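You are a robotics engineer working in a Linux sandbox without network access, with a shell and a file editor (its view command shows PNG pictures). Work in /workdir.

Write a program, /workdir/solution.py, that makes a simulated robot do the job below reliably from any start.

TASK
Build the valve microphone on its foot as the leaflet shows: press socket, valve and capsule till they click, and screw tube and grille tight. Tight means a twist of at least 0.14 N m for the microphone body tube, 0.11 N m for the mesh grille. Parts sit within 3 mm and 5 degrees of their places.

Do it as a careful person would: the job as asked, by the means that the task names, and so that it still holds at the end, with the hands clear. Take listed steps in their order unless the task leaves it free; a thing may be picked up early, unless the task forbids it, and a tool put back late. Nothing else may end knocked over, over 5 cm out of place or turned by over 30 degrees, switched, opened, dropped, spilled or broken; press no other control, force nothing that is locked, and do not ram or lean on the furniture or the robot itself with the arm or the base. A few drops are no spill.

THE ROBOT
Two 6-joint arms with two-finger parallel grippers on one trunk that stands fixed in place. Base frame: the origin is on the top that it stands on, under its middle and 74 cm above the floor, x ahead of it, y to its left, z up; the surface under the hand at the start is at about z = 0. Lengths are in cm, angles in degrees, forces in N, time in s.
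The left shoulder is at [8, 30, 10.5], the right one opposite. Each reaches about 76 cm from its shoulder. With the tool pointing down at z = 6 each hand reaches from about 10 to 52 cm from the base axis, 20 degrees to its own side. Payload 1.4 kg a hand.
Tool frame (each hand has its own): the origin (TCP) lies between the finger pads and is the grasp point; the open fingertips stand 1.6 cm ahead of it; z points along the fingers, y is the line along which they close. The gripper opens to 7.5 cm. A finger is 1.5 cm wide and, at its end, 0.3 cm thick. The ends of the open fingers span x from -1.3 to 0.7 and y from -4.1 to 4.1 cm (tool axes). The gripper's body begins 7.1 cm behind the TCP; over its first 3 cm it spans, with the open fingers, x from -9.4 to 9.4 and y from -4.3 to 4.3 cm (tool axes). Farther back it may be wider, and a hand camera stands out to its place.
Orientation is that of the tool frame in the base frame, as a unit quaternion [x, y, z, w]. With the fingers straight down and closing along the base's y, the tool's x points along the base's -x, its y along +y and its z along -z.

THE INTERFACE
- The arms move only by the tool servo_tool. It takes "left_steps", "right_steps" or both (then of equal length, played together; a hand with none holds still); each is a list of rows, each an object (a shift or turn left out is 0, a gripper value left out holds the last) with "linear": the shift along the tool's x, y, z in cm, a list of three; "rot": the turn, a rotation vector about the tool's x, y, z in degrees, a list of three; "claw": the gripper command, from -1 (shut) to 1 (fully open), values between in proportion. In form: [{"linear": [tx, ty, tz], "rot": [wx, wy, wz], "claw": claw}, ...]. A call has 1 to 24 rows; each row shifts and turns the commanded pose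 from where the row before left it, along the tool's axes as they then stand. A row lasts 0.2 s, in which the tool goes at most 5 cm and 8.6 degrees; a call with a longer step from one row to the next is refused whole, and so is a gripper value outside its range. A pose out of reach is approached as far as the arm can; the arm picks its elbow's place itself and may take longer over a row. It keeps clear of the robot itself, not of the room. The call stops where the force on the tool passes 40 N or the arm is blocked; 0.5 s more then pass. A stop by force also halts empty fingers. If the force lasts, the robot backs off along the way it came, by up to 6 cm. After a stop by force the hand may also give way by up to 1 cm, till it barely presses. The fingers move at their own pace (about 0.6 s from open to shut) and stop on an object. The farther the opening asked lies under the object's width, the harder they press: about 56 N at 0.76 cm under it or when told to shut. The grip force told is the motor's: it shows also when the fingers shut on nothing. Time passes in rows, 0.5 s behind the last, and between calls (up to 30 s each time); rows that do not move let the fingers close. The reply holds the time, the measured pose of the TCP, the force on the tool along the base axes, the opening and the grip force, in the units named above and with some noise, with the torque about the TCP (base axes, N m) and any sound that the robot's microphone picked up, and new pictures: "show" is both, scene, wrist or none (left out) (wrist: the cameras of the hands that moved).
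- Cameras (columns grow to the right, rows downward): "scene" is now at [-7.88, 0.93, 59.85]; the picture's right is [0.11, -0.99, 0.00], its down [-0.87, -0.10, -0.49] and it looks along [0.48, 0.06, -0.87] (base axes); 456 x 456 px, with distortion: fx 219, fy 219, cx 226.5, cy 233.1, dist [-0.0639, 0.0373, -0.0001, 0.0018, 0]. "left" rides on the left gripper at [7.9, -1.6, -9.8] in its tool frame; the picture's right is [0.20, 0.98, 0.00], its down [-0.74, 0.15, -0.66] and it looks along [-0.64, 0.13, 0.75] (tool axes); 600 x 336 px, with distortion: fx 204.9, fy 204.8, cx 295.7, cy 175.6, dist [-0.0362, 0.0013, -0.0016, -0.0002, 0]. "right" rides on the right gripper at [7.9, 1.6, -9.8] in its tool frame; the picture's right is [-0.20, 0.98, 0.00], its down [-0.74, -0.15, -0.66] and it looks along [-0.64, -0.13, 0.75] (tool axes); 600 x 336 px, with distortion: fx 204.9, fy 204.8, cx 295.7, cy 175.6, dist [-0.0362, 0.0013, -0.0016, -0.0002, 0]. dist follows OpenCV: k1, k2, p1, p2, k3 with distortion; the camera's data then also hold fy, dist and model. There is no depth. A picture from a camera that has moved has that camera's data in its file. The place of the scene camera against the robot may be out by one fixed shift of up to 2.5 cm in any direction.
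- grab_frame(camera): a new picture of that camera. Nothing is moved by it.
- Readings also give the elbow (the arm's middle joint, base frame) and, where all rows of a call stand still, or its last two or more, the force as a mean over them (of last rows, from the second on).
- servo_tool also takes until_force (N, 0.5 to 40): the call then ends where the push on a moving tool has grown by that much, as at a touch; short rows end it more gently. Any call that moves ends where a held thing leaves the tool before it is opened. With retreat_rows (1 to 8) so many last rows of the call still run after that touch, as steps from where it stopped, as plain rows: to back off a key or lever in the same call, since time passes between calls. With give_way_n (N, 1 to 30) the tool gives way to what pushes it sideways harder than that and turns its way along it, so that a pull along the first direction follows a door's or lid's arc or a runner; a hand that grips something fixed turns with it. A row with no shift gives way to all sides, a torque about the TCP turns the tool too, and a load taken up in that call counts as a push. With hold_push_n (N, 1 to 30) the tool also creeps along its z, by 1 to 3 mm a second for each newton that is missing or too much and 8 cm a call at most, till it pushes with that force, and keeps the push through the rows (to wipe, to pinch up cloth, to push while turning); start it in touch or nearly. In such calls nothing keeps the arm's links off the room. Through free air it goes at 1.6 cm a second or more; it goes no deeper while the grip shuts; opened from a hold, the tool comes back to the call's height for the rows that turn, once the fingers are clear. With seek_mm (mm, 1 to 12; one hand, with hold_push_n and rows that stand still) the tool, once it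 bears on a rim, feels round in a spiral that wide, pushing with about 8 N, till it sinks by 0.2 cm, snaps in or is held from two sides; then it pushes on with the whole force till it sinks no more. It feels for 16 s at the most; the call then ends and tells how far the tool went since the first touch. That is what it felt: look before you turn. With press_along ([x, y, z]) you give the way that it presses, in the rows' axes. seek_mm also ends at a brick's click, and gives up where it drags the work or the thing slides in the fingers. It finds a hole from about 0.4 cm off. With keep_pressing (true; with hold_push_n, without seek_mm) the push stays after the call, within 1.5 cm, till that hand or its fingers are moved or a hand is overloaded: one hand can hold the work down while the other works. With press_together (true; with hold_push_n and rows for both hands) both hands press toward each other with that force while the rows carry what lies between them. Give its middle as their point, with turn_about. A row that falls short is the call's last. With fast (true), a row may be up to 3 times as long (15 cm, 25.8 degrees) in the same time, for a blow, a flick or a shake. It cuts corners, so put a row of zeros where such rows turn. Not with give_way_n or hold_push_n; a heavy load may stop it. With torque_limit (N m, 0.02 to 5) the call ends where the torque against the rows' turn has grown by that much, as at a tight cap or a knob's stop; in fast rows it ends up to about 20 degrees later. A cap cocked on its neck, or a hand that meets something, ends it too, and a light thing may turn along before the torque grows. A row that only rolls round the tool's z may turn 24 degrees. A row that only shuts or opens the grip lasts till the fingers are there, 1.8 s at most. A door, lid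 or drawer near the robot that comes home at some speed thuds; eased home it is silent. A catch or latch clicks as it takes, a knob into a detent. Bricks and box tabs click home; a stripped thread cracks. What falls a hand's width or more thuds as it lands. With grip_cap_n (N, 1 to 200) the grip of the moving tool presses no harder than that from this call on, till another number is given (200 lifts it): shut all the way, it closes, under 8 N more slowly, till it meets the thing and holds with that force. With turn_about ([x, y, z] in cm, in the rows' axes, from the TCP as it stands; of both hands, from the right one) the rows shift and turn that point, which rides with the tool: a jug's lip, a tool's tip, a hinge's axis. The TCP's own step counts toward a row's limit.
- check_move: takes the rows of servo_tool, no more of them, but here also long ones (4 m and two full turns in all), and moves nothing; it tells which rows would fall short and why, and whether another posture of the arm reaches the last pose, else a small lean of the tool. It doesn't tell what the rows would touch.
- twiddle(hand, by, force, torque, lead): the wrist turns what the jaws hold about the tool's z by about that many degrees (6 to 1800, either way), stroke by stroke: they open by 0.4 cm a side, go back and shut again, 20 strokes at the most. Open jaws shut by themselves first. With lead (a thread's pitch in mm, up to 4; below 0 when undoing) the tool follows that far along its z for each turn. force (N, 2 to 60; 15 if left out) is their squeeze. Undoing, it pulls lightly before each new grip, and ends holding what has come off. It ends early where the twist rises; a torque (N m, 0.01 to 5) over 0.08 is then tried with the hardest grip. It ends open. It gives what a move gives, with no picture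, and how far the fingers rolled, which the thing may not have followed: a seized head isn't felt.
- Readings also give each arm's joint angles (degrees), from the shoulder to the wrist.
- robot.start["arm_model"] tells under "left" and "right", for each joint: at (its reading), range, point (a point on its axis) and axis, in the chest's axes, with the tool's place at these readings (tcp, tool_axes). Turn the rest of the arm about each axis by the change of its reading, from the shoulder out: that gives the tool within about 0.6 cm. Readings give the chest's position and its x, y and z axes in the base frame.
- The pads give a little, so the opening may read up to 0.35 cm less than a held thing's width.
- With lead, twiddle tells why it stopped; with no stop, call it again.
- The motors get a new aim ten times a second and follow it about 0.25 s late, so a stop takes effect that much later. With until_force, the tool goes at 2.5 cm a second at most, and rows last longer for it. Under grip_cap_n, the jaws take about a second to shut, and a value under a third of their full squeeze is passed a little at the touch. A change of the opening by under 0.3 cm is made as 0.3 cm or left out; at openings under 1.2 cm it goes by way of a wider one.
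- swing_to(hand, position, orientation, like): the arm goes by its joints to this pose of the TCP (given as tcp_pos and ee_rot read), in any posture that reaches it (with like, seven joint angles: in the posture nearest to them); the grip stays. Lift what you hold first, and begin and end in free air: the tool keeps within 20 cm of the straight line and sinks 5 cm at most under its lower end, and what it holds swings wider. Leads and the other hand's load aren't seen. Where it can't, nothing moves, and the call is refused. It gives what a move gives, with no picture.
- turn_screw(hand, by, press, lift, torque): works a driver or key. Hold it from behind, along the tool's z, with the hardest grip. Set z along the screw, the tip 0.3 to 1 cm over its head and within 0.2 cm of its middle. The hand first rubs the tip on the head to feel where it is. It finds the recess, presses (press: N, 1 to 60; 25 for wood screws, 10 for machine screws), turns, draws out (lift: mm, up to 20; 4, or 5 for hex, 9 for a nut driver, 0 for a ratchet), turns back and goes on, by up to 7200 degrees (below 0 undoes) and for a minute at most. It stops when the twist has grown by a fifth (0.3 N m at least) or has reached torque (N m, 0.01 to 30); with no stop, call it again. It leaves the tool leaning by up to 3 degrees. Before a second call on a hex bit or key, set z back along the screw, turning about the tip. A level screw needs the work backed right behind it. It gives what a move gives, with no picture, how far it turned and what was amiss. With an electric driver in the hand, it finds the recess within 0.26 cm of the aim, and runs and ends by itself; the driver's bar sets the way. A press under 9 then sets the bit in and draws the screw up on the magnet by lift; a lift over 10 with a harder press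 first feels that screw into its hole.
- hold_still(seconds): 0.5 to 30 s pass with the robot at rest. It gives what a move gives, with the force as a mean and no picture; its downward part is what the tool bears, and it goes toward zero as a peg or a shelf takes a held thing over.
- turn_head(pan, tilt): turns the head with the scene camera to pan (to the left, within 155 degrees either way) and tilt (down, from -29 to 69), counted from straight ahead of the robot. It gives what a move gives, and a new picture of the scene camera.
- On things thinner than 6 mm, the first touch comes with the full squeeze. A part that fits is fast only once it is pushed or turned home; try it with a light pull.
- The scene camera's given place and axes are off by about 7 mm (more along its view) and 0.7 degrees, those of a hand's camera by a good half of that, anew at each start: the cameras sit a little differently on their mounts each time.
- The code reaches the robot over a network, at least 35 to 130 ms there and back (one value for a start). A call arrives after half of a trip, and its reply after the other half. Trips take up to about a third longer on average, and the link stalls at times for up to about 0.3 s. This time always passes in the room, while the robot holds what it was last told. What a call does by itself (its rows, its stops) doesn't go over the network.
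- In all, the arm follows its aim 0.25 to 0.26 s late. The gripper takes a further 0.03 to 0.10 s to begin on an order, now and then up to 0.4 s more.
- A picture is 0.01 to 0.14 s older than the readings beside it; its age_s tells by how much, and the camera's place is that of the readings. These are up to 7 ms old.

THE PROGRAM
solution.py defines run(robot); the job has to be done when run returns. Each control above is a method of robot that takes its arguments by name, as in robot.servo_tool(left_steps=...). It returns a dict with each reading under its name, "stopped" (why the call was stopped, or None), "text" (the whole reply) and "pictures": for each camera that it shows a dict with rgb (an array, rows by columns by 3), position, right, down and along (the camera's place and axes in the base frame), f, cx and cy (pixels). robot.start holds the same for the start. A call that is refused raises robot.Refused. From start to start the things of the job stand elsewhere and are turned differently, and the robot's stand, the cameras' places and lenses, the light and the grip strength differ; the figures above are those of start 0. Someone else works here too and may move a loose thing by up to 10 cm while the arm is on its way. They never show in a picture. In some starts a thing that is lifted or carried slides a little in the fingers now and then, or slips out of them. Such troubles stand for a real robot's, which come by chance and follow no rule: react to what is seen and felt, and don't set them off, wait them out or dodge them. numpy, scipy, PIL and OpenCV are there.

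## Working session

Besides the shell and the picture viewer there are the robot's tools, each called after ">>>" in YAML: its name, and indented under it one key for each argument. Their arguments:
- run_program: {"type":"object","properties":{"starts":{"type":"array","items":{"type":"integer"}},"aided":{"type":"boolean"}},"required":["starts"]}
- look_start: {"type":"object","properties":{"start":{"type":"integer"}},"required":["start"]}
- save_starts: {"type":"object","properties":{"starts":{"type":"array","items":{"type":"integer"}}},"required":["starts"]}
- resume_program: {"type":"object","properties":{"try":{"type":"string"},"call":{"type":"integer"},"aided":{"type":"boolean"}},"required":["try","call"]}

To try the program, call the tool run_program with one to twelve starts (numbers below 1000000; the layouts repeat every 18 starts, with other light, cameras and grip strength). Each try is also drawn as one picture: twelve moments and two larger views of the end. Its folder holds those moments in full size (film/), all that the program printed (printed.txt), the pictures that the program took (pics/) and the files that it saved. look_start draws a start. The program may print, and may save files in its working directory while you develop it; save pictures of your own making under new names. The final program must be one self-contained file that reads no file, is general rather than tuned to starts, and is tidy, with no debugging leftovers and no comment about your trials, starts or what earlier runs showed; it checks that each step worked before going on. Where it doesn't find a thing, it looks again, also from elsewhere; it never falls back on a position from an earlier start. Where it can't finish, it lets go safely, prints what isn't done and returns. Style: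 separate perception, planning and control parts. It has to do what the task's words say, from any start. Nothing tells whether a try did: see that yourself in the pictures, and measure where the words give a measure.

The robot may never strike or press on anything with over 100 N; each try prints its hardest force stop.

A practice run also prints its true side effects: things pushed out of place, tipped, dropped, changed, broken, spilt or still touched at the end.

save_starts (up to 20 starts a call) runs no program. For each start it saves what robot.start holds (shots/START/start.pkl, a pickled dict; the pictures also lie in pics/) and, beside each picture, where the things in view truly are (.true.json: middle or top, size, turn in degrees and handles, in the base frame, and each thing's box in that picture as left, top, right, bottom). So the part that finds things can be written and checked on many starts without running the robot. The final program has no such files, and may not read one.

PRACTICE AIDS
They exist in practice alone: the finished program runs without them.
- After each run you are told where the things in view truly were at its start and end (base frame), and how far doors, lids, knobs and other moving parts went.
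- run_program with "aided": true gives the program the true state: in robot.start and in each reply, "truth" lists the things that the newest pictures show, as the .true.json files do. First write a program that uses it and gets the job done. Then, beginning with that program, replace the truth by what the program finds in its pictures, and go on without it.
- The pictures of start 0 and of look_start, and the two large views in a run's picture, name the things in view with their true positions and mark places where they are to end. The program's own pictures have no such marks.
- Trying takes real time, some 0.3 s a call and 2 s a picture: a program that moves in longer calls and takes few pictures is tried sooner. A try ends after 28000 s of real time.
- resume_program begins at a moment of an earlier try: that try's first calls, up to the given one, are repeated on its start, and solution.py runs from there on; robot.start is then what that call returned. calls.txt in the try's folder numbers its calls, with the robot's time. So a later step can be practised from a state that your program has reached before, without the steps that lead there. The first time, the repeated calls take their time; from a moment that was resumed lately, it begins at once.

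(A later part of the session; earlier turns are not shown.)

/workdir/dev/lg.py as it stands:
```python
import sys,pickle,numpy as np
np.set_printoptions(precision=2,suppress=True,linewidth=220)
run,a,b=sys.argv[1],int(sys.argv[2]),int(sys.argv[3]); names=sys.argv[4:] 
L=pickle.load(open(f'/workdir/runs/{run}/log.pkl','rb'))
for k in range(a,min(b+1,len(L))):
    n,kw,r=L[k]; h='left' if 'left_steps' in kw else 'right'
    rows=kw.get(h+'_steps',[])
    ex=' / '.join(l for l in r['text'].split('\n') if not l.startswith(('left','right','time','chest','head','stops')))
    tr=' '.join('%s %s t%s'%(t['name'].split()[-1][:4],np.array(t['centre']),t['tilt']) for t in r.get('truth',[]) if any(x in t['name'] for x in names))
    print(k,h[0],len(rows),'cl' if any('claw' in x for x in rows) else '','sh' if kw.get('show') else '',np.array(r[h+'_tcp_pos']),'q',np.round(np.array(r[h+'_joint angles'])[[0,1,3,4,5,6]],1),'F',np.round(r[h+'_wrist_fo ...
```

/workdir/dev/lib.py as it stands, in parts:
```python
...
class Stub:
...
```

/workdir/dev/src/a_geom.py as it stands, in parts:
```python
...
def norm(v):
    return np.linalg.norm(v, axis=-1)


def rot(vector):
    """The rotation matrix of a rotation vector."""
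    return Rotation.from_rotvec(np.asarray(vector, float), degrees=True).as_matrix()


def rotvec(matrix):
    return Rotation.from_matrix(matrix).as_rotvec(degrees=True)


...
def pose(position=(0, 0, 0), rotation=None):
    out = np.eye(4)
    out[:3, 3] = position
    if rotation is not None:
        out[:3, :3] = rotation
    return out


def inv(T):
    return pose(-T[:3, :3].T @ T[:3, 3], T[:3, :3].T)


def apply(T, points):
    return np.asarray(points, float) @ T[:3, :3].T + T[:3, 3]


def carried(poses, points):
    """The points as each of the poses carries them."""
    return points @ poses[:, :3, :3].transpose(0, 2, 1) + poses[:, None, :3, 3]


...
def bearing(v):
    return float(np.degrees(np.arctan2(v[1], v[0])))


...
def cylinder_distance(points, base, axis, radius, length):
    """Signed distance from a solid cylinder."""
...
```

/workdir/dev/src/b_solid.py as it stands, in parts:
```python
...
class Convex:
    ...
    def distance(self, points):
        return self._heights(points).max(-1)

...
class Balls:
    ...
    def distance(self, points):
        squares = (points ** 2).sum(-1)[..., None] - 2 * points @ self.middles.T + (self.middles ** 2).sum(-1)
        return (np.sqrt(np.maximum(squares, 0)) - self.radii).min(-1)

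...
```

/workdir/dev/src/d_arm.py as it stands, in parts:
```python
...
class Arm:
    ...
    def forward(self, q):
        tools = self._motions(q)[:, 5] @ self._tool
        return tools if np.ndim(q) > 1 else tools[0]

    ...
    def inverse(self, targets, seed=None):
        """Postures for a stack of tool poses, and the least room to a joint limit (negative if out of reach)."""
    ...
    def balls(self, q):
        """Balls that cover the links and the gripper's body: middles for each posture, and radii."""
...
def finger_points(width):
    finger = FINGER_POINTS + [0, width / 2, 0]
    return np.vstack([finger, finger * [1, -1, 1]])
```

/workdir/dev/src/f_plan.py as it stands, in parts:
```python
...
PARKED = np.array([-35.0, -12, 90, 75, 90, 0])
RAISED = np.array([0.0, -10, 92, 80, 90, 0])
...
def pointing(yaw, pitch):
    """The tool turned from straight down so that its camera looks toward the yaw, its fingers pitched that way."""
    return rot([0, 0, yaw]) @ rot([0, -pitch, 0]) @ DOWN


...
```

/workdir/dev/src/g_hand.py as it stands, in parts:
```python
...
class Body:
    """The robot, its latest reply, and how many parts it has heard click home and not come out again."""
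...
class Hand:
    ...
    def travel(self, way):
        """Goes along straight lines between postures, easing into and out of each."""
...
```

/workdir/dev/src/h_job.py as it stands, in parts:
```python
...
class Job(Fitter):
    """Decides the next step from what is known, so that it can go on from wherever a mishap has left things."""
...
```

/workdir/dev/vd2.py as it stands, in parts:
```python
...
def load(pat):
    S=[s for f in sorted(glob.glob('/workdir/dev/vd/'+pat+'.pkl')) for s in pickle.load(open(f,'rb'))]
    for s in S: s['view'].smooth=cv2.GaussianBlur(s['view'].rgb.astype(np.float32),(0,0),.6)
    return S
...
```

```bash
cd /workdir/dev; python lg.py 032_start59 584 596 capsule | cut -c1-300; python - <<'E'
import pickle
L=pickle.load(open('/workdir/runs/032_start59/log.pkl','rb'))
for k in (593,594,882): print(L[k][1],L[k][2]['text'],'\n')
E
python lg.py 032_start59 878 912 foam | cut -c1-250;  sed -n 312,327p ../runs/032_start59/steps.txt | cut -c1-200
```

```text
584 l 3   [31.65  9.78 17.45] q [38.9 -2.4 96.9 58.9 89.5 -7.1] F [ 0. -1.  5.] w 3.15 50.1 caps [31.6 10.2 15. ] t0 
585 l 1  sh [31.65  9.78 17.45] q [38.9 -2.4 96.9 58.9 89.5 -7.1] F [1. 0. 4.] w 3.15 50.1 caps [31.6 10.2 15. ] t0 
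586 l 4   [31.58  9.79 17.35] q [39.  -2.3 97.1 58.9 89.4 -7.1] F [ 0. -1. 11.] w 3.15 49.2 caps [31.6 10.2 15. ] t0 
587 l 3   [31.52  9.76 17.28] q [39.  -2.3 97.1 58.9 89.3 -7.1] F [-0.  0. 14.] w 3.15 50.3 caps [31.6 10.2 15. ] t0 
588 l 3   [31.49  9.82 17.22] q [38.9 -2.4 97.4 58.8 89.2 -7.1] F [-1.  1. 16.] w 3.15 50.4 caps [31.6 10.2 15. ] t0 
589 l 3   [31.42  9.89 17.13] q [39.  -2.7 98.  58.5 89.3 -7.1] F [-1. -1. 20.] w 3.15 50.4 caps [31.6 10.2 15. ] t1 
590 l 3   [31.35  9.9  16.64] q [39.  -2.2 98.4 58.4 89.2 -7.1] F [ 0.  0. 21.] w 3.15 50.2 caps [31.6 10.2 14.9] t0 heard: snap
591 l 3   [31.31  9.91 16.49] q [39.  -2.7 99.2 57.7 89.2 -7.1] F [-0.  1. 27.] w 3.15 50.4 caps [31.6 10.2 14.9] t0 
592 l 5   [31.55  9.75 17.26] q [39.1 -3.5 98.7 57.1 89.5 -7.1] F [-1.  0. 11.] w 3.15 50.0 caps [31.6 10.2 14.9] t0 
593 l 2 cl  [31.09 10.24 15.91] q [ 39.   -2.4 100.   58.   89.7  -7.1] F [-0.  0.  1.] w 4.56 0.1 caps [31.6 10.2 14.9] t0 stopped in row 2 (left hand): the force on the tool passed its limit at 40 N (the readings
594 l 8   [29.45 12.1  19.65] q [ 38.2 -10.2  99.4  62.   89.5  -7.9] F [-1. -1. -2.] w 4.56 0.0 caps [31.6 10.2 14.9] t0 
595 l 1  sh [29.44 12.11 19.66] q [ 38.2 -10.2  99.4  62.   89.5  -7.9] F [-0. -1. -2.] w 4.56 0.1 caps [31.6 10.2 14.9] t0 
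596 l 21   [27.45 44.86 23.42] q [-36.1 -12.8  91.8  73.9  88.    1. ] F [ 0.  0. -1.] w 4.56 0.1 caps [31.6 10.2 14.9] t0 
{'left_steps': [{'claw': 0.21599999999999997}, {'linear': [0, 0, 0]}], 'grip_cap_n': 200} time: 1084.8
left_tcp_pos: [31.09, 10.24, 15.91]
left_ee_rot: [0.383, 0.899, -0.06, 0.202]
left_wrist_force: [-0.2, 0.3, 0.9]
left_mean force: [-0.73, 0.18, 8.31]
left_torque: [0.0, 0.03, -0.04]
left_width: 4.56
left_finger_force: 0.1
left_joint angles: [39.0, -2.4, 0.0, 100.0, 58.0, 89.7, -7.1]
left_elbow: [6.7, 29.4, 36.93]
right_tcp_pos: [19.66, 6.79, 21.31]
right_ee_rot: [-0.384, 0.708, 0.491, 0.331]
right_wrist_force: [-0.3, -0.7, 0.3]
right_mean force: [1.6, 1.25, 0.88]
right_torque: [0.03, -0.02, 0.02]
right_width: 3.39
right_finger_force: 0.1
right_joint angles: [57.0, -17.2, 0.0, 128.4, -1.8, 64.0, 18.7]
right_elbow: [2.8, -34.9, 35.71]
left joints allow a turn about the tool's z of: [110.0, -130.0]
chest position: [0.0, -0.01, 10.49]
chest axes: [[1.0, 0.0, 0.0], [0.0, 1.0, 0.0], [0.0, 0.0, 1.0]]
head pan, tilt: [5.5, 66.0]
stops so far: 2, the hardest at 40 N
stopped in row 2 (left hand): the force on the tool passed its limit at 40 N (the readings are from after the stop); the commanded pose is now the measured one 

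{'left_steps': [{'linear': [-0.4818417147827603, 0.041344424153113124, -1.6606956360468406], 'rot': [-0.43498778805324423, -3.638927633317499, 0.035615131928434525]}, {'linear': [0.3104161140245374, 0.4178744507024241, -0.5033738786236412], 'rot': [-0.30567276175727703, 0.030726751833245487, 0.26845541760077957]}, {'linear': [0.26276478099214984, -0.1166796976075517, -0.4834459330028462], 'rot': [0.40433153280055945, -0.029552975192954405, -0.09525042191418827]}, {'linear': [0.2946190717627992, 0.02304173797053366, -0.4781213338268895], 'rot': [-0.037994923700512676, 0.05889254153714125, 0.09943174401574827]}, {'linear': [0.3091660100164013, 0.013882163833411454, -0.46807276361374583], 'rot': [-0.03528261247453197, 0.08725767621353486, 0.0013609000168932502]}, {'linear': [-0.6740634309402367, 0.10656285482234296, -1.153299088015384], 'rot': [-0.18540905948188222, -1.8188916758751854, 0.037667355855219825]}, {'linear': [0.2672710845876196, 0.020857464553550642, -0.5051425013625845], 'rot': [-0.051991467082104635, 0.01563609253159359, 0.004455312305382153]}, {'linear': [0, 0, 0]}]} time: 1087.1
left_tcp_pos: [29.45, 12.1, 19.65]
left_ee_rot: [0.381, 0.891, -0.069, 0.238]
left_wrist_force: [-0.7, -0.9, -2.2]
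left_torque: [-0.02, -0.01, 0.03]
left_width: 4.56
left_finger_force: 0.0
left_joint angles: [38.2, -10.2, 0.0, 99.4, 62.0, 89.5, -7.9]
left_elbow: [3.89, 31.62, 36.51]
right_tcp_pos: [19.66, 6.79, 21.31]
right_ee_rot: [-0.384, 0.708, 0.491, 0.331]
right_wrist_force: [-0.3, 0.4, -0.2]
right_torque: [0.01, 0.03, -0.01]
right_width: 3.39
right_finger_force: 0.2
right_joint angles: [57.0, -17.2, 0.0, 128.4, -1.8, 64.0, 18.7]
right_elbow: [2.8, -34.9, 35.71]
left joints allow a turn about the tool's z of: [110.0, -130.0]
chest position: [0.0, -0.01, 10.49]
chest axes: [[1.0, 0.0, 0.0], [0.0, 1.0, 0.0], [0.0, 0.0, 1.0]]
head pan, tilt: [5.5, 66.0]
stops so far: 2, the hardest at 40 N 

{'right_steps': [{'claw': 0.4293333333333331}, {'linear': [0, 0, 0]}], 'grip_cap_n': 200} time: 1562.5
left_tcp_pos: [27.53, 44.66, 22.82]
left_ee_rot: [-0.299, 0.928, 0.037, 0.218]
left_wrist_force: [-0.2, -0.8, -0.2]
left_mean force: [1.49, 0.38, 1.35]
left_torque: [-0.01, 0.0, -0.02]
left_width: 6.63
left_finger_force: 0.0
left_joint angles: [-36.8, -11.7, 0.0, 92.0, 74.5, 86.0, -0.2]
left_elbow: [3.3, 27.99, 36.4]
right_tcp_pos: [16.31, 18.19, 5.96]
right_ee_rot: [0.847, -0.426, -0.185, -0.258]
right_wrist_force: [-0.2, -0.2, 0.5]
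right_mean force: [-1.33, -3.59, 0.22]
right_torque: [-0.01, -0.03, -0.02]
right_width: 5.49
right_finger_force: 1.3
right_joint angles: [77.2, 25.9, 0.0, 93.1, 26.0, 77.1, -45.3]
right_elbow: [9.0, -16.81, 34.29]
right joints allow a turn about the tool's z of: [170.0, -70.0]
chest position: [0.0, -0.01, 10.49]
chest axes: [[1.0, 0.0, 0.0], [0.0, 1.0, 0.0], [0.0, 0.0, 1.0]]
head pan, tilt: [5.5, 66.0]
stops so far: 2, the hardest at 40 N
stopped in row 1 (right hand): the held thing left the tool; the commanded pose is now the measured one 

878 r 4   [15.88 18.1   5.87] q [ 77.6  25.8  93.2  26.3  77.1 -45.4] F [-1. -5. -1.] w 7.5 0.1 shie [17.  17.3  3.5] t17 
879 r 2   [15.88 18.14  5.89] q [ 77.6  25.8  93.2  26.2  77.1 -45.4] F [-1. -5. -1.] w 7.5 0.2 shie [17.  17.3  3.5] t17 
880 r 2   [16.27 18.17  5.91] q [ 77.3  25.9  93.2  26.   77.3 -45.4] F [-0. -3. -1.] w 7.5 0.0 shie [17.  17.3  3.5] t17 
881 r 1  sh [16.28 18.18  5.91] q [ 77.3  25.9  93.1  26.   77.3 -45.4] F [-2. -4. -0.] w 7.5 0.0 shie [17.  17.3  3.5] t17 
882 r 2 cl  [16.31 18.19  5.96] q [ 77.2  25.9  93.1  26.   77.1 -45.3] F [-0. -0.  0.] w 5.49 1.3 shie [17.2 17.3  3.5] t18 stopped in row 1 (right hand): the held thing left the tool; the commanded pose is now the
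883 r 6   [16.16 17.56  7.92] q [ 77.1  24.4  90.1  31.8  77.  -45.4] F [-1.  1. -3.] w 5.34 1.3 shie [16.9 16.9  5.4] t20 
884 r 3   [16.2  17.76  8.07] q [ 77.1  24.4  89.9  31.4  77.  -45.4] F [-1. -3. -1.] w 5.34 1.1 shie [16.9 17.2  5.6] t20 
885 r 1  sh [16.23 17.83  8.14] q [ 77.2  24.4  89.9  31.3  77.  -45.4] F [-0. -3. -0.] w 5.34 1.1 shie [16.9 17.2  5.6] t20 
886 l 5   [27.52 45.01 23.73] q [-34.8 -11.7  90.   75.1  90.5   1. ] F [-1.  1. -3.] w 6.63 0.0 shie [16.9 17.3  5.7] t20 
887 r 5   [16.6  16.18  9.32] q [ 76.   20.8  92.1  33.2  76.1 -47.5] F [0. 5. 1.] w 5.34 0.9 shie [17.3 15.6  6.8] t20 
888 r 17   [19.23 18.9  39.45] q [ 73.5  13.2  56.1  39.7  76.3 -39.6] F [-0. -0. -3.] w 5.34 1.3 shie [19.6 19.9 37. ] t43 
889 r 18   [31.04 10.28 25.5 ] q [56.7 25.1 49.6 65.1 85.2 -2.6] F [-2. -5. -4.] w 5.34 1.3 shie [31.5 10.2 23.4] t3 
890 l 24   [25.4  27.45 53.6 ] q [ 22.6 -24.3  48.9  71.   98.5 -37.6] F [-0.  2. -1.] w 6.63 0.1 shie [31.5 10.2 23.3] t3 
891 l 4   [23.47 27.15 55.61] q [  9.  -25.8  46.3  70.4  80.  -40.7] F [ 0. -1. -3.] w 6.63 0.0 shie [31.5 10.2 23.3] t3 
892 l 18   [ 9.59  3.36 36.08] q [101.2 -20.2  80.   67.9 120.7  -3.4] F [ 1. -0.  2.] w 6.63 0.1 shie [31.6 10.2 23.3] t3 
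893 l 20   [17.65 13.99 17.72] q [ 73.9 -14.3 107.4  82.5 104.2 -38.5] F [-0. -0.  1.] w 6.63 0.0 shie [31.6 10.2 23.3] t3 
894 l 1  sh [17.65 14.01 17.71] q [ 73.9 -14.3 107.4  82.5 104.2 -38.5] F [-1. -1.  2.] w 6.63 0.0 shie [31.6 10.2 23.3] t3 
895 r 4   [31.03 10.28 23.43] q [56.5 24.3 55.3 61.8 84.7 -2.3] F [2. 6. 3.] w 5.34 1.1 shie [31.5 10.2 21.1] t3 
896 r 2   [31.   10.35 23.48] q [56.4 24.3 55.3 61.6 84.3 -2.3] F [3. 3. 1.] w 5.34 1.5 shie [31.5 10.2 21.2] t2 
897 r 2   [31.03 10.3  23.9 ] q [56.3 23.8 55.2 61.5 84.1 -2.1] F [-0.  2. -1.] w 5.34 1.3 shie [31.5 10.2 21.6] t2 
898 r 5   [31.05 10.31 23.88] q [56.3 23.8 55.4 61.3 83.9 -3. ] F [2. 4. 3.] w 5.34 0.9 shie [31.5 10.2 21.6] t2 
899 r 5   [31.13 10.16 23.59] q [56.2 23.6 56.2 61.1 83.9 -3.6] F [3. 5. 5.] w 5.34 1.2 shie [31.6 10.1 21.3] t2 
900 r 5   [31.13 10.39 24.19] q [56.2 23.6 55.2 61.1 83.9 -2.2] F [3. 4. 2.] w 5.34 1.3 shie [31.6 10.3 21.9] t1 
901 r 5   [30.97 10.08 23.51] q [56.2 23.4 56.6 61.1 83.9 -2.3] F [1. 1. 2.] w 5.34 1.3 shie [31.4 10.  21.2] t2 
902 r 5   [31.05 10.16 23.82] q [56.1 23.4 56.1 61.1 83.9 -2.5] F [-0.  0. -2.] w 5.34 1.2 shie [31.5 10.1 21.5] t2 
903 l 1  sh [17.67 14.08 17.61] q [ 73.8 -14.2 107.6  82.5 104.3 -38.6] F [-1. -0.  1.] w 6.63 0.2 shie [31.5 10.1 21.6] t2 
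904 r 3   [31.18 10.32 23.96] q [56.1 23.7 55.5 61.  83.8 -2.7] F [-3. -4. -3.] w 5.34 0.9 shie [31.6 10.2 21.8] t2 
905 r 5   [30.75  9.9  21.78] q [56.2 23.6 59.3 60.4 83.8 -2.6] F [2. 5. 4.] w 5.7 26.6 shie [31.3  9.7 19.6] t10 
906 r 7   [30.68 10.06 20.96] q [56.4 20.3 67.2 53.5 84.  -2.3] F [3. 4. 6.] w 5.7 26.6 shie [31.4  9.8 18.7] t10 
907 r 4   [30.63 10.06 20.84] q [56.5 19.2 69.3 51.6 84.1 -2.2] F [1. 1. 8.] w 5.7 27.0 shie [31.4  9.8 18.7] t10 
908 r 3   [30.62 10.05 20.82] q [56.5 18.9 69.9 51.1 84.  -2.2] F [1. 2. 9.] w 5.7 26.4 shie [31.4  9.8 18.7] t10 
909 r 4   [30.7  10.03 20.96] q [56.4 18.9 69.7 51.1 84.  -2.2] F [ 0. -0.  0.] w 5.7 26.2 shie [31.4  9.8 18.7] t10 
910 l 1  sh [17.68 14.14 17.55] q [ 73.7 -14.2 107.7  82.5 104.3 -38.6] F [-0. -1.  0.] w 6.63 0.0 shie [31.4  9.8 18.7] t10 
911 l 1  sh [17.68 14.15 17.54] q [ 73.7 -14.2 107.7  82.5 104.3 -38.6] F [-0. -0.  0.] w 6.63 0.1 shie [31.4  9.8 18.7] t10 
912 l 1  sh [17.71 14.14 17.55] q [ 73.7 -14.2 107.8  82.5 104.3 -38.6] F [-0. -0.  0.] w 6.63 0.1 shie [31.4  9.8 18.7] t10 
 885 1566.5 > carry foam
 889 1578.7 < carry  err [ 0.21  0.05 -0.14] tilt 0/3 on foot [ 0.05 19.34  1.  ] cpu 0
 889 1578.7 > insert foam
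 889 1578.7 > watch foam
 893 1598.1 < watch  err [ 0.25 -0.03 -0.07] tilt 0/3 on foot [ 0.13 19.31  0.86] cpu 3
 893 1598.1 > line_up foam
 894 1599.0   look 124 rl foo .92/.65|foa* -.31/.65 foa err [ 0.13 -0.02  0.  ] tilt 1/3 1s
 903 1612.7   look 125 rl foo .90/.63|foa* -.02/.64 foa err [ 0.09  0.01 -0.07] tilt 0/2 1s
 903 1612.7 < line_up  err [ 0.09  0.01 -0.07] tilt 0/2 on foot [ 0.22 17.62  0.25] cpu 2
 905 1617.1   bear 0.50 3N [ 0.82 15.63  2.98] stops so far: 2, the hardest at 40 N
 906 1619.2   bear 0.50 3N [ 0.53 14.76  0.63] stops so far: 2, the hardest at 40 N
 907 1620.6   bear 0.50 3N [ 0.5  14.64  0.25] stops so far: 2, the hardest at 40 N
 908 1621.9   bear 0.50 3N [ 0.5  14.62  0.47] stops so far: 2, the hardest at 40 N
 910 1624.2   look 126 rl foo .91/.62|foa* .40/.45 foa err [0.05 0.06 0.02] tilt 10/10 1s
 910 1624.2 TROUBLE foam the foam has not gone in
 910 1624.2 > insert foam
```

```bash
cd /workdir/dev; cat build.sh; cat lib.py | head -40; cat p1.py; cat > x_check.py <<'E'
def dev_main(r):
    b=Body(r); rng=np.random.default_rng(int(abs(r.start['left_tcp_pos'][2])*1000)); out=[]
    for h in b.hands: h.travel([h.posture,RAISED])
    for h in b.hands:
        h.other.travel([h.other.posture,PARKED]); h.travel([h.posture,np.array([45.0,0,90,70,90,0])])
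        T0=h.motors.forward(h.command); n=0
        while n<260:
            p=np.array([rng.uniform(4,24),rng.uniform(-36,36),rng.uniform(3,14)])
            R=pointing(bearing(p-h.arm.base)+rng.uniform(-80,80),rng.uniform(-20,65))@rot([0,0,rng.uniform(-40,40)])
            far=p+np.array([12,0,6.]); 
            Ts=[pose(far+(p-far)*s,R) for s in np.linspace(0,1,23)]
            q,room=h.motors.inverse(Ts)
            if room[:6].min()<0: continue
            k=np.argmax(np.r_[room,-1]<0); Ts=Ts[:k]; q=q[:k]
            tools=np.array([T0]+Ts); steps=np.linalg.inv(tools[:-1])@tools[1:]
            rows=[{"linear": s[:3,3].tolist(),"rot":rotvec(s[:3,:3]).tolist()} for s in steps]
            try: t=r.check_move(**{h.name+'_steps':rows})['text']
            except r.Refused as e: t='REFUSED '+str(e)
            out.append((h.name,q,h.other.q,t)); n+=1
        h.travel([h.posture,RAISED]); h.other.travel([h.other.posture,RAISED])
    pickle.dump(out,open('chk.pkl','wb'))
    for o in out[:3]: print(o[3][:400])
E
cd /workdir; dev/build.sh dev/zdev.py dev/x_check.py
```

```text
#!/bin/bash
# build.sh [extra dev files]
cd /workdir; python - "$@" <<'P'
import sys,glob
parts=[open(f).read().strip('\n') for f in sorted(glob.glob('dev/src/*.py'))+sys.argv[1:]]
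open('solution.py','w').write('\n\n\n'.join(parts)+'\n'); compile(open('solution.py').read(),'s','exec')
P
import pickle,glob,sys,json,time,os
D='/workdir/dev/src/'
for f in sorted(glob.glob(D+'*.py')):
    if os.path.basename(f)<os.environ.get('UPTO','z'): exec(compile(open(f).read(),f,'exec'))
np.set_printoptions(precision=2,suppress=True,linewidth=200)
def grid(ims,cols):
    H=max(i.shape[0] for i in ims);W=max(i.shape[1] for i in ims); M=np.zeros(((len(ims)+cols-1)//cols*H,cols*W,3),np.uint8)
    for k,i in enumerate(ims): M[k//cols*H:k//cols*H+i.shape[0],k%cols*W:k%cols*W+i.shape[1]]=i
    return M
def crop(v,c,r,pts=(),n=300,label='',gamma=.75):
    u=v.project(np.array(c,float)); r=r*v.focal[0]/max(v.depth(np.array(c,float)),3); k=n/2/r; M=np.array([[k,0,n/2-k*u[0]],[0,k,n/2-k*u[1]]])
    im=cv2.warpAffine((255*(v.rgb[...,::-1]/255.)**gamma).astype(np.uint8),M,(n,n),flags=cv2.INTER_CUBIC)
    for P,col in zip(pts,[(0,255,0),(0,0,255),(255,255,0),(255,0,255)]*5):
        for w in v.project(P)@M[:,:2].T+M[:,2]:
            if np.abs(w).max()<1e4: cv2.circle(im,(int(round(w[0])),int(round(w[1]))),1,col,-1)
    im=im[::-1,::-1].copy() if v.size[0]==600 else im
    cv2.putText(im,label,(2,12),0,.42,(0,255,255),1); return im
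def cam_pose(p): return pose(p['position'],nearest_rotation(np.column_stack([p['right'],p['down'],p['along']])))
def read_pose(o,h): return pose(o[h+'_tcp_pos'],Rotation.from_quat(o[h+'_ee_rot']).as_matrix())
NAMES={'microphone foot':'foot','output transformer':'transformer','valve socket':'socket','glass valve':'valve','microphone body tube':'tube','microphone capsule':'capsule','mesh grille':'grille','foam pop shield':'foam'}
exec(open('/workdir/dev/seed.py').read())
class Stub:
    Refused=Exception
    def __init__(s,start): s.start=start
def load_survey(d):
    log=pickle.load(open(d+'/log.pkl','rb')); j=Job(Stub(log[0][2])); H={h.name:h for h in j.hands}; shots=[]
    for n,p,st in pickle.load(open(d+'/shots.pkl','rb')):
        s=Shot(H.get(n),p,j.hands); s.stances={H[k]:v for k,v in st.items()}; shots.append(s)
    j.scene.find_board([s for s in shots if s.hand is None][0]); j.scene.calibrate(shots)
    return j,shots,log
def cached(): return {int(os.path.basename(f)[:-4]):pickle.load(open(f,'rb')) for f in sorted(glob.glob('/workdir/dev/cache/*.pkl'))}
class DJob(Job): pass
def unpickle(path):
    class U(pickle.Unpickler):
        def persistent_load(s,p): return None if p[0]=='robot' else SOLIDS[p[1]] if p[0]=='solid' else globals()[p[1]]
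    return U(open(path if path[0]=='/' else glob.glob('/workdir/runs/'+path)[0],'rb')).load()
def rec(run,k):
    j,s,c,t=unpickle(f'{run}/rec/{k:03d}.pkl'); s=s if isinstance(s,list) else [s]
    for x in s: x.picture['rgb']=cv2.imdecode(x.picture['rgb'],1)
    return j,s,c,t
from lib import *
C=cached(); sel=[int(a) for a in sys.argv[1].split(',') if a] if ',' in sys.argv[1] else sorted(C)[int(sys.argv[1])::2]
for n in sel:
    c=C[n]; j=Job(Stub(pickle.load(open('/workdir/runs/024_start20/log.pkl','rb'))[0][2])); sc=j.scene; sc.board,sc.origin=c['board'],c['origin']; out=[]
    for k,T in c['poses'].items(): sc.parts[k].put(T,None,np.zeros(6))
    for name in FITS:
        p=sc.parts[name]; o=name[:3]
        for step in range(4):
            t=time.time(); pl=j.planner.fetch(p)
            if pl is None: o+=' NONE'; break
            h=pl.hold; o+=' %s%s%.0f%s %.1f'%('' if h.part is p else '['+h.part.name+']',h.hand.name[0],np.degrees(np.arctan2(-h.grasp[0,2],-h.grasp[2,2])),'n' if h.opening<opening_for(h.part) else '',pl.score)+('(%.0fs)'%(time.time()-t) if time.time()-t>4 else '')
            if pl.goal is None: break
            o+='>'; h.part.local=pl.goal
        p.put(sc.foot.T@pose(Z*p.fit.rest),None,np.zeros(6))
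        if p.fit.twist: h,turn=j.planner.stroke(p); o+=' S%d'%turn
        if name in('capsule','foam') and not j.planner.push(p): o+=' NOPUSH'
        sc.fix(p); out.append(o)
    print(n,'|'.join(out),flush=True)
```

>>> run_program:
  starts: [58]
  aided: true

```text
start 58: the program ran to its end; ended at 67 s after 530 calls; force stops 0; side effects: none; picture: runs/033_start58/film.png
truly, at the start (base frame, cm): microphone foot middle [30.2, 3.7, 3.2], turned -98.0 degrees; output transformer middle [25.7, 18.5, 2.5], turned -6.0 degrees; foam pop shield middle [11.9, -15.5, 3.6], turned 115.0 degrees; valve socket middle [21.1, 24.6, 2.0], turned -65.0 degrees; glass valve middle [27.7, -6.7, 2.1], turned -85.0 degrees; microphone body tube middle [33.1, 19.8, 3.5], turned 26.0 degrees; microphone capsule middle [11.0, 16.8, 1.1], turned 62.0 degrees; mesh grille middle [18.9, -25.3, 3.5], turned 121.0 degrees; microphone leaflet middle [49.7, 7.8, 13.3], turned -90.0 degrees; microphone kit board middle [25.3, 5.2, 0.8], turned -90.0 degrees; stickers stock case middle [68.5, -20.0, 4.0], turned 0.0 degrees; yellow kids t-shirt middle [26.2, 52.7, 2.7], its own corners (two of the hem, then the upper outer ends) [[19.3, 54.2, 0.1], [32.8, 63.7, 0.7], [33.8, 50.0, 0.2], [26.0, 51.4, 0.1]], the middle of its top edge [32.4, 49.9, 0.6], 20% lying open
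truly, at the end (base frame, cm): microphone foot middle [30.2, 3.7, 3.2], turned -98.0 degrees; output transformer middle [25.7, 18.5, 2.5], turned -6.0 degrees; foam pop shield middle [11.9, -15.5, 3.6], turned 115.0 degrees; valve socket middle [21.1, 24.6, 2.0], turned -65.0 degrees; glass valve middle [27.7, -6.7, 2.1], turned -85.0 degrees; microphone body tube middle [33.1, 19.8, 3.5], turned 26.0 degrees; microphone capsule middle [11.0, 16.8, 1.1], turned 62.0 degrees; mesh grille middle [18.9, -25.3, 3.5], turned 121.0 degrees; yellow kids t-shirt middle [26.2, 52.7, 2.7], its own corners (two of the hem, then the upper outer ends) [[19.3, 54.2, 0.1], [32.8, 63.7, 0.7], [33.8, 50.0, 0.2], [26.0, 51.4, 0.1]], the middle of its top edge [32.4, 49.9, 0.6], 20% lying open; microphone leaflet middle [49.7, 7.8, 13.3], turned -90.0 degrees; microphone kit board middle [25.3, 5.2, 0.8], turned -90.0 degrees; stickers stock case middle [68.5, -20.0, 4.0], turned 0.0 degrees
every row is in reach
every row is in reach
left hand would fall short: row 17, 18, 19, 20, 21, 22, 23 (row 17: the arm would meet the robot's body; short by 0.7 cm and 0.0 degrees; no clear posture reaches the last pose from here; it does with the tool turned by [-13.0, -2.0, -8.0] degrees about the base axes)
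```

```bash
cd /workdir/dev; export OMP_NUM_THREADS=1; cat > ck1.py <<'E'
from lib import *
import re,collections
out=pickle.load(open('/workdir/runs/033_start58/chk.pkl','rb')); j=Job(Stub(pickle.load(open('/workdir/runs/033_start58/log.pkl','rb'))[0][2])); H={h.name:h for h in j.hands}
c=collections.Counter(); ok=[]; bad=[]
for n,q,oq,t in out:
    m=re.search(r'\(row (\d+): ([^;]*);',t)
    why=m.group(2) if m else t[:30]; c[re.sub(r'\d','#',why)]+=1
    k=int(m.group(1))-1 if m else len(q)
    if m and k==0: c['first '+why]+=1; continue
    ok+= [(n,x) for x in q[:k]]
    if m and 'meet' in why: bad.append((n,q[k],why))
print(c)
def feats(n,q):
    h=H[n]; o=h.other; m,r=h.motors.balls(q); m=m[0]; P=apply(h.motors.forward(q),finger_points(7.5)); pts=np.vstack([m,P]); r=np.r_[r,np.zeros(len(P))]
    f=[]
    for base,sl in ((o.arm.base,slice(0,None)),(h.arm.base,slice(11,None)),(np.zeros(3),slice(0,None))):
        d=norm((pts[sl]-base)[:,:2])-r[sl]; i=d.argmin(); f+=[d[i],pts[sl][i,2],i]
    return np.array(f)
for n,q,why in bad:
    print(n[0],why[-12:],np.round(q),H[n].motors.forward(q)[:3,3],np.round(feats(n,q),1))
pickle.dump((ok,bad),open('/tmp/okbad.pkl','wb'))
E
python ck1.py | sort | cut -c1-170 | awk 'NR%2==1' | head -70
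```

```text
Counter({'every row is in reach': 432, "the arm would meet the robot's body": 66, 'the arm would meet the other arm': 22})
l he other arm [ 79.  25.  99.  -1.  54. -20.] [  8.14 -23.2    9.62] [ 5.8  9.2 34.  39.  26.4  0.   7.4 31.   7. ]
l he other arm [ 86.  49.  57.  31. 136.  33.] [ 20.8  -27.6    9.36] [ 2.6 25.2 12.  48.5 22.2 17.   3.3 29.1  6. ]
l robot's body [ -0. -16. 132.  74.  89.  -6.] [16.93 30.21  7.58] [54.6 38.2  4.   2.  19.4 22.  24.5 38.2  4. ]
l robot's body [ 17. -22. 141.  56.  35. -46.] [17.21 14.26  8.78] [ 42.7  10.2 117.    5.9  10.1  22.   18.2  10.2 117. ]
l robot's body [ 70.  -5. 141.   2.  39. -39.] [ 6.22 -3.63  5.83] [ 22.6   5.4  35.   21.6   3.4  22.    2.2  16.5 171. ]
l robot's body [ 75.  31.  94.  11.  50. -18.] [ 10.   -21.63   6.17] [ 8.4  4.9 34.  37.5  5.5 22.   8.8 29.8  7. ]
l robot's body [ 81.  22. 111.  -5.  84.  25.] [ 10.31 -20.29   5.47] [  7.    6.5 117.   35.6  19.3  17.    6.3  27.7   8. ]
l robot's body [ 83.  10. 107.  43.  95.  37.] [ 9.33 -6.2   6.71] [ 16.1  15.6 171.   26.6  14.   22.   -0.3  14.   33. ]
l robot's body [ 84.  46.  65.  35. 149.  49.] [ 24.54 -22.14   8.44] [ 5.2 22.5 12.  46.6 20.1 17.   4.3 29.5  6. ]
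l robot's body [ 85. -12. 142.  19. 136.  65.] [17.88  1.91  5.89] [ 28.2   9.8 183.   19.5  19.9  17.    3.2   5.7  33. ]
l robot's body [ 86.  -3. 117.  55.  68. -60.] [5.12 2.08 7.86] [23.6 16.3 89.  19.9 14.  22.   0.6 18.7 14. ]
l robot's body [ 88.  -2. 124.  21. 137.  42.] [17.16 -4.69 10.43] [ 21.1  20.7 171.   25.9  23.9  17.    2.4   8.9  33. ]
l robot's body [ 89.  -7. 130.   3. 133.  41.] [15.99 -7.58 12.57] [ 20.2  12.1 119.   24.6  24.4  17.    2.1  10.1  33. ]
l robot's body [ 90.   4. 106.  26. 105.  33.] [  8.2  -12.94  14.13] [ 12.8  25.4 171.   30.   29.7  17.    0.3  16.   33. ]
l robot's body [ 92.   6. 101.  48. 115.  35.] [ 9.26 -6.68 12.2 ] [ 15.5  21.2 171.   26.4  15.9  22.   -0.   15.9  33. ]
l robot's body [ 93.   7. 115.  66.  98. -55.] [10.8   6.69  5.89] [ 23.2  20.5  12.   18.5  11.6 172.    0.8  28.6  10. ]
l robot's body [ 97.   8. 125.  48. 153.  63.] [15.76  3.16  6.08] [24.1 16.9 12.  20.8  3.4 22.  -0.5 20.6 11. ]
l robot's body [ 99.  -7. 124.  65.  93. -60.] [7.45 9.46 7.01] [ 28.7  23.   12.   14.7  12.5 172.   -0.8  23.   12. ]
l robot's body [-50. -25. 135.  79.  86.  50.] [15.6 34.5  8.8] [47.8 36.8  4.   5.2 14.6 90.  17.5 36.8  4. ]
l robot's body [100.   7. 101.  78. 106. -70.] [ 9.96  2.71 12.66] [ 22.6  26.5  12.   21.6  18.2 172.   -3.1  34.6  10. ]
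l robot's body [103.  -7. 125.  79. 149. 102.] [13.76  9.46 11.6 ] [ 31.2  21.9  12.   14.1  15.3 104.    0.8  21.9  12. ]
l robot's body [107. -17. 134.  28. 147.  56.] [ 9.25 -0.07 12.47] [ 25.7  12.6 117.   19.4  24.4  17.    0.7  26.8  12. ]
r he other arm [ 77.  52.  50.  34. 129.  67.] [26.77 29.71  9.85] [ 5.  10.6 33.  49.4 22.9 17.   7.2 28.9  5. ]
r he other arm [ 79.  36.  79.  16.  89. -33.] [18.84 26.61  8.58] [ 4.1 15.3 89.  43.1  9.4 22.   6.7 32.   6. ]
r he other arm [ 83.  38.  52.  42. 110.  50.] [15.57 28.12 18.89] [  3.4  25.6 115.   44.2  33.1  17.    4.8  35.5   7. ]
r he other arm [ 84.  38.  70.  23. 108.  -5.] [17.63 27.08 10.73] [  3.   20.5 103.   42.8  10.6  22.    4.4  32.2   6. ]
r he other arm [ 85.  48.  68.  11. 123. -14.] [21.56 28.98  6.48] [ 3.6 22.4 12.  45.7  5.2 22.   3.9 27.9  6. ]
r he other arm [ 86.  34.  83.  10. 120.  -6.] [18.81 24.97  9.55] [  3.4  18.  103.   41.5   8.   22.    3.4  30.4   7. ]
r he other arm [ 87.  33.  76.  24. 125.  -5.] [18.71 23.22 13.11] [  3.5  20.9 103.   40.   12.3  22.    2.8  32.8   7. ]
r he other arm [82. 43. 63. 14. 97. -6.] [17.56 32.79 13.63] [  3.6  19.9 109.   47.1  30.8   0.    5.2  31.3   6. ]
r robot's body [ -25.   -7.  143.   86.   42. -104.] [ 15.62 -23.9    6.37] [ 51.9   8.1  35.    4.8  12.7 104.   24.8   8.1  35. ]
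r robot's body [ 21. -19. 139.  72.  93. -34.] [ 15.54 -29.78   5.83] [ 49.   11.4 103.    4.8  17.9  22.   24.6  11.4 103. ]
r robot's body [ 43. -13. 136.  73.  98. -16.] [ 15.07 -26.28   6.3 ] [ 44.   19.3  12.    2.6  18.8  22.   20.1  10.  103. ]
r robot's body [ 83.  12. 102.  43. 100.  39.] [10.55  8.33  7.89] [14.9 17.1 89.  28.8 14.3 22.  -0.7 14.3 33. ]
r robot's body [ 86.  13. 115.  28. 134.  39.] [18.14  5.8   5.25] [17.9 21.6 12.  28.1  5.6 22.   3.5  5.6 33. ]
r robot's body [ 89.   1. 112.  42.  77. -40.] [5.9  4.52 9.5 ] [ 18.   19.1 171.   22.1  14.7  22.    0.4  17.1 109. ]
r robot's body [ 89. -22. 143.  29. 143.  87.] [17.31 -3.64  9.46] [29.9  9.6 33.  16.6 21.9 17.   2.1  9.6 33. ]
r robot's body [ 91. -18. 126.  51.  87. -13.] [ 5.73 -6.48  9.56] [ 29.   18.  171.    9.5  16.3  22.    1.2  17.7  88. ]
r robot's body [ 92.  23. 109.   2. 128.  50.] [11.78 19.35  5.36] [ 7.8  5.1 37.  36.1 18.6 17.   0.8 25.3  9. ]
r robot's body [ 93.  24.  97.  21. 122.  10.] [11.85 17.11  7.  ] [ 6.8 14.8 89.  33.7  7.9 22.   0.2 30.4  8. ]
r robot's body [ 94.  12.  98.  32. 112.  16.] [ 7.99 13.88 12.58] [11.3 21.9 89.  30.3 14.4 22.   0.1 34.4  9. ]
r robot's body [ 98.  10. 125.  -5. 136.  60.] [ 8.86 14.2   7.36] [11.7  7.8 37.  30.  18.9 17.  -1.2 23.1 10. ]
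r robot's body [-19. -19. 135.  60.  89. -12.] [ 20.26 -35.49   5.57] [52.9 38.   4.   3.9 15.5 22.  22.6 38.   4. ]
r robot's body [102. -10. 133.  63. 136.  68.] [ 11.51 -11.33   6.51] [ 31.5  15.  103.   12.9  13.4 186.    1.3  20.1  12. ]
```

```bash
cd /workdir/dev; export OMP_NUM_THREADS=1; grep -n "origin" src/*.py | head; cat > ck2.py <<'E'
from lib import *
ok,bad=pickle.load(open('/tmp/okbad.pkl','rb')); j=Job(Stub(pickle.load(open('/workdir/runs/033_start58/log.pkl','rb'))[0][2])); H={h.name:h for h in j.hands}
def feats(n,Q):
    h=H[n]; o=h.other; m,r=h.motors.balls(Q); P=carried(h.motors.forward(Q),finger_points(7.5)); pts=np.concatenate([m,P],1); r=np.r_[r,np.zeros(P.shape[1])]
    om,orr=o.motors.balls(PARKED); 
    f=[(cylinder_distance(pts,np.zeros(3),Z,0.01,70)-r).min(1),
       (cylinder_distance(pts[:,11:],h.arm.base,Z,0.01,15)-r[11:]).min(1),
       (cylinder_distance(pts,o.arm.base,Z,0.01,15)-r).min(1),
       (Balls(om[0],orr).distance(pts)-r).min(1),
       (cylinder_distance(pts,o.arm.base,Z,0.01,30)-r).min(1),
       (cylinder_distance(pts[:,11:],h.arm.base,Z,0.01,22)-r[11:]).min(1)]
    return np.array(f).T
B=np.vstack([feats(n,q[None]) for n,q,w in bad]); 
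O=np.vstack([feats(n,np.array([q for m,q in ok if m==n])) for n in H])
rem=np.ones(len(B),bool)
for k,th in ((0,4),(5,6),(4,6)):
    hit=rem&(B[:,k]<th); print(k,np.sort(B[hit,k]).round(1)); rem&=~hit
for i in np.flatnonzero(rem): print(bad[i][0][0],bad[i][2][-10:],bad[i][1].round(),B[i].round(1),H[bad[i][0]].motors.forward(bad[i][1])[:3,3])
print('ok percentiles',np.percentile(O,[0,.2,1,3,10],axis=0).round(1))
E
python ck2.py
```

```text
src/a_geom.py:58:    """T shifted by twist[:3] and turned about its own origin by twist[3:], both along the outer axes."""
src/b_solid.py:68:    def cast(self, origins, directions):
src/b_solid.py:71:        p, d = origins[..., None], directions[..., None]
src/e_scene.py:106:        self.board, self.origin, self.head_error = pose(), np.zeros(3), np.zeros(6)
src/e_scene.py:124:        x, y = np.moveaxis((points - self.origin)[..., :2], -1, 0)
src/e_scene.py:183:        self.origin = np.mean(shifts, axis=0)[:3, 3] * [1, 1, 0]
src/f_plan.py:20:        self.cylinders.append((scene.origin, Z, 6.5, 70))
0 [-3.2 -2.6 -2.6 -2.4 -2.4 -1.8 -1.2 -1.  -0.8 -0.8 -0.6 -0.5 -0.5 -0.5 -0.3 -0.3 -0.   0.   0.1  0.1  0.2  0.3  0.3  0.4  0.6  0.7  0.7  0.8  0.8  0.8  0.8  1.   1.2  1.2  1.3  1.4  1.4  1.6  1.8
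  1.9  2.1  2.1  2.2  2.4  2.6  2.7  2.7  2.8  2.9  3.2  3.3  3.3  3.4  3.4  3.5  3.8]
5 [0.7 2.  2.6 3.9 4.2 4.2 4.6 4.8 4.8 5.2 5.9]
4 [3.  3.3 3.4 3.6 3.9 4.1 4.3 4.5 4.6 4.9 5.  5.1 5.2 5.4 5.4 5.8 6. ]
l bot's body [ 81.  22. 111.  -5.  84.  25.] [ 6.3 35.8  6.9  5.6  6.9 35.6] [ 10.31 -20.29   5.47]
l bot's body [ 75.  31.  94.  11.  50. -18.] [ 8.8 37.4  8.4  6.1  8.4 37.4] [ 10.   -21.63   6.17]
l bot's body [-19. -23. 141.  68.  85.  48.] [22.   6.2 50.8 44.  50.8  6.2] [17.67 28.96  5.46]
r bot's body [ 18. -25. 143.  66.  87.  44.] [17.9  6.1 46.  41.8 46.   6.1] [ 14.77 -23.01   4.58]
ok percentiles [[-2.7  3.4  4.5 -0.8  3.1  1.2]
 [-1.1  5.2  5.5  0.9  4.5  3.4]
 [ 0.6  6.6  6.7  2.3  6.1  5.5]
 [ 2.1  8.4  8.7  4.5  7.8  7.4]
 [ 4.6 11.5 14.2  9.2 13.3 10.6]]
```

```bash
cd /workdir/dev; export OMP_NUM_THREADS=1; cp -r src old/src_032; cat sub.py; for s in 54 61; do grep -A14 "> line_up foam" ../runs/032_start$s/steps.txt | cut -c1-170 | tail -16; done; python lg.py 032_start61 880 905 foam | cut -c1-200
```

```text
def sub(f,*pairs):
    f='/workdir/dev/'+('' if f[0] in 'xz' else 'src/')+f; s=open(f).read()
    for a,b in zip(pairs[::2],pairs[1::2]):
        assert a in s,(f,a); s=s.replace(a,b)
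    open(f,'w').write(s)
 895 1446.6 > line_up foam
 896 1447.4   look 116 lr foa* .97/.66 foa err [0.04 0.01 0.07] tilt 1/0 1s
 902 1454.7   look 117 lr foa* .95/.69 foa err [ 0.02 -0.03  0.06] tilt 0/1 1s
 904 1457.7   look 118 lr foa* .97/.69 foa err [ 0.02  0.04 -0.03] tilt 1/1 1s
 904 1457.7 < line_up  err [ 0.02  0.04 -0.03] tilt 1/1 on foot [ 0.23 17.59  0.9 ] cpu 2
 906 1461.0   bear 0.50 3N [ 0.51 16.3   0.81] 
 907 1462.9   bear 0.50 3N [ 0.47 15.43  0.6 ] 
 908 1464.3   bear 0.50 3N [ 0.36 14.33  0.97] 
 909 1465.7   bear 0.50 3N [ 0.28 14.28  0.49] 
 911 1467.8   look 119 lr foa* .97/.58 foa err [0.01 0.08 0.11] tilt 2/6 1s
 911 1467.8 > let_go foam
 914 1473.1   look 120 lr foa .97/.73 foa err [0.04 0.03 0.05] tilt 5/6 1s
 914 1473.1 < let_go  err [0.04 0.03 0.05] tilt 5/6 on foot [ 0.04 14.38  5.41] cpu 1
 914 1473.1 < insert  err [0.04 0.03 0.05] tilt 5/6 on foot [ 0.04 14.38  5.41] cpu 4
 914 1473.1 > press_home foam
 866 1373.3 > line_up foam
 867 1374.1   look 116 lr foa* .91/.72 foa err [-0.02 -0.08 -0.02] tilt 2/1 1s
 879 1390.8   look 117 lr foa* .92/.73 foa err [ 0.03 -0.11 -0.05] tilt 2/1 1s
 879 1390.8 < line_up  err [ 0.03 -0.11 -0.05] tilt 2/1 on foot [ 0.15 17.77  1.28] cpu 2
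 881 1394.4   bear 0.50 3N [ 0.09 16.07  0.61] 
 882 1395.7   bear 0.50 3N [ 0.05 14.73  1.38] 
 883 1397.1   bear 0.50 3N [ 0.05 13.71  1.07] 
 885 1399.2   look 118 lr foa* .94/.60 foa err [ 0.04 -0.02 -0.05] tilt 4/5 1s
 885 1399.2 > let_go foam
 888 1404.5   look 119 lr foa .93/.72 foa err [ 0.04 -0.04  0.02] tilt 5/5 1s
 888 1404.5 < let_go  err [ 0.04 -0.04  0.02] tilt 5/5 on foot [ 0.18 13.85  4.67] cpu 1
 888 1404.5 < insert  err [ 0.04 -0.04  0.02] tilt 5/5 on foot [ 0.18 13.85  4.67] cpu 4
880 l 3   [36.04  5.4  21.47] q [39.3  6.9 80.2 59.7 90.6  1.7] F [-4.  2. -3.] w 5.2 1.4 shie [35.6  4.  20.9] t2 
881 l 6   [35.82  5.29 20.57] q [40.4  5.2 84.5 56.2 92.   1.6] F [ 3. -3.  3.] w 5.3 8.0 shie [35.5  3.9 20.1] t5 
882 l 4   [35.7   5.24 19.26] q [40.7  5.2 87.3 54.1 92.6  1.6] F [ 4. -2.  3.] w 5.7 30.2 shie [35.4  3.9 18.8] t6 
883 l 4   [35.71  5.22 18.22] q [40.7  4.5 90.6 51.2 92.5  1.7] F [ 3. -2.  4.] w 5.7 29.9 shie [35.4  3.9 17.7] t5 
884 l 4   [35.75  5.22 18.25] q [40.7  4.5 90.5 51.2 92.5  1.7] F [-2.  3.  1.] w 5.7 29.0 shie [35.4  3.9 17.8] t5 
885 l 1  sh [35.75  5.21 18.26] q [40.7  4.5 90.5 51.2 92.5  1.7] F [-2.  2.  1.] w 5.7 29.8 shie [35.4  3.9 17.8] t5 
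886 l 2 cl  [35.77  5.22 18.29] q [40.7  4.5 90.4 51.2 92.5  1.8] F [-1.  2. -2.] w 7.1 0.1 shie [35.4  3.9 17.7] t5 
887 l 10   [33.3   7.08 22.3 ] q [40.8 -0.3 86.1 60.2 92.2  1.8] F [ 0.  0. -2.] w 7.1 0.0 shie [35.4  3.9 17.7] t5 
888 l 1  sh [33.29  7.08 22.31] q [40.8 -0.3 86.  60.3 92.2  1.8] F [-0.  1. -2.] w 7.1 0.1 shie [35.4  3.9 17.7] t5 
889 l 23   [27.2  44.61 24.71] q [-34.3 -13.7  89.7  75.4  90.4   0.3] F [ 3. -0.  1.] w 7.1 0.1 shie [35.4  3.9 17.7] t5 
890 r 22   [ 27.08 -45.39  24.19] q [-35.  -12.6  89.9  75.   91.7  -0.1] F [ 1.  1. -2.] w 5.94 0.0 shie [35.4  3.9 17.7] t5 
```

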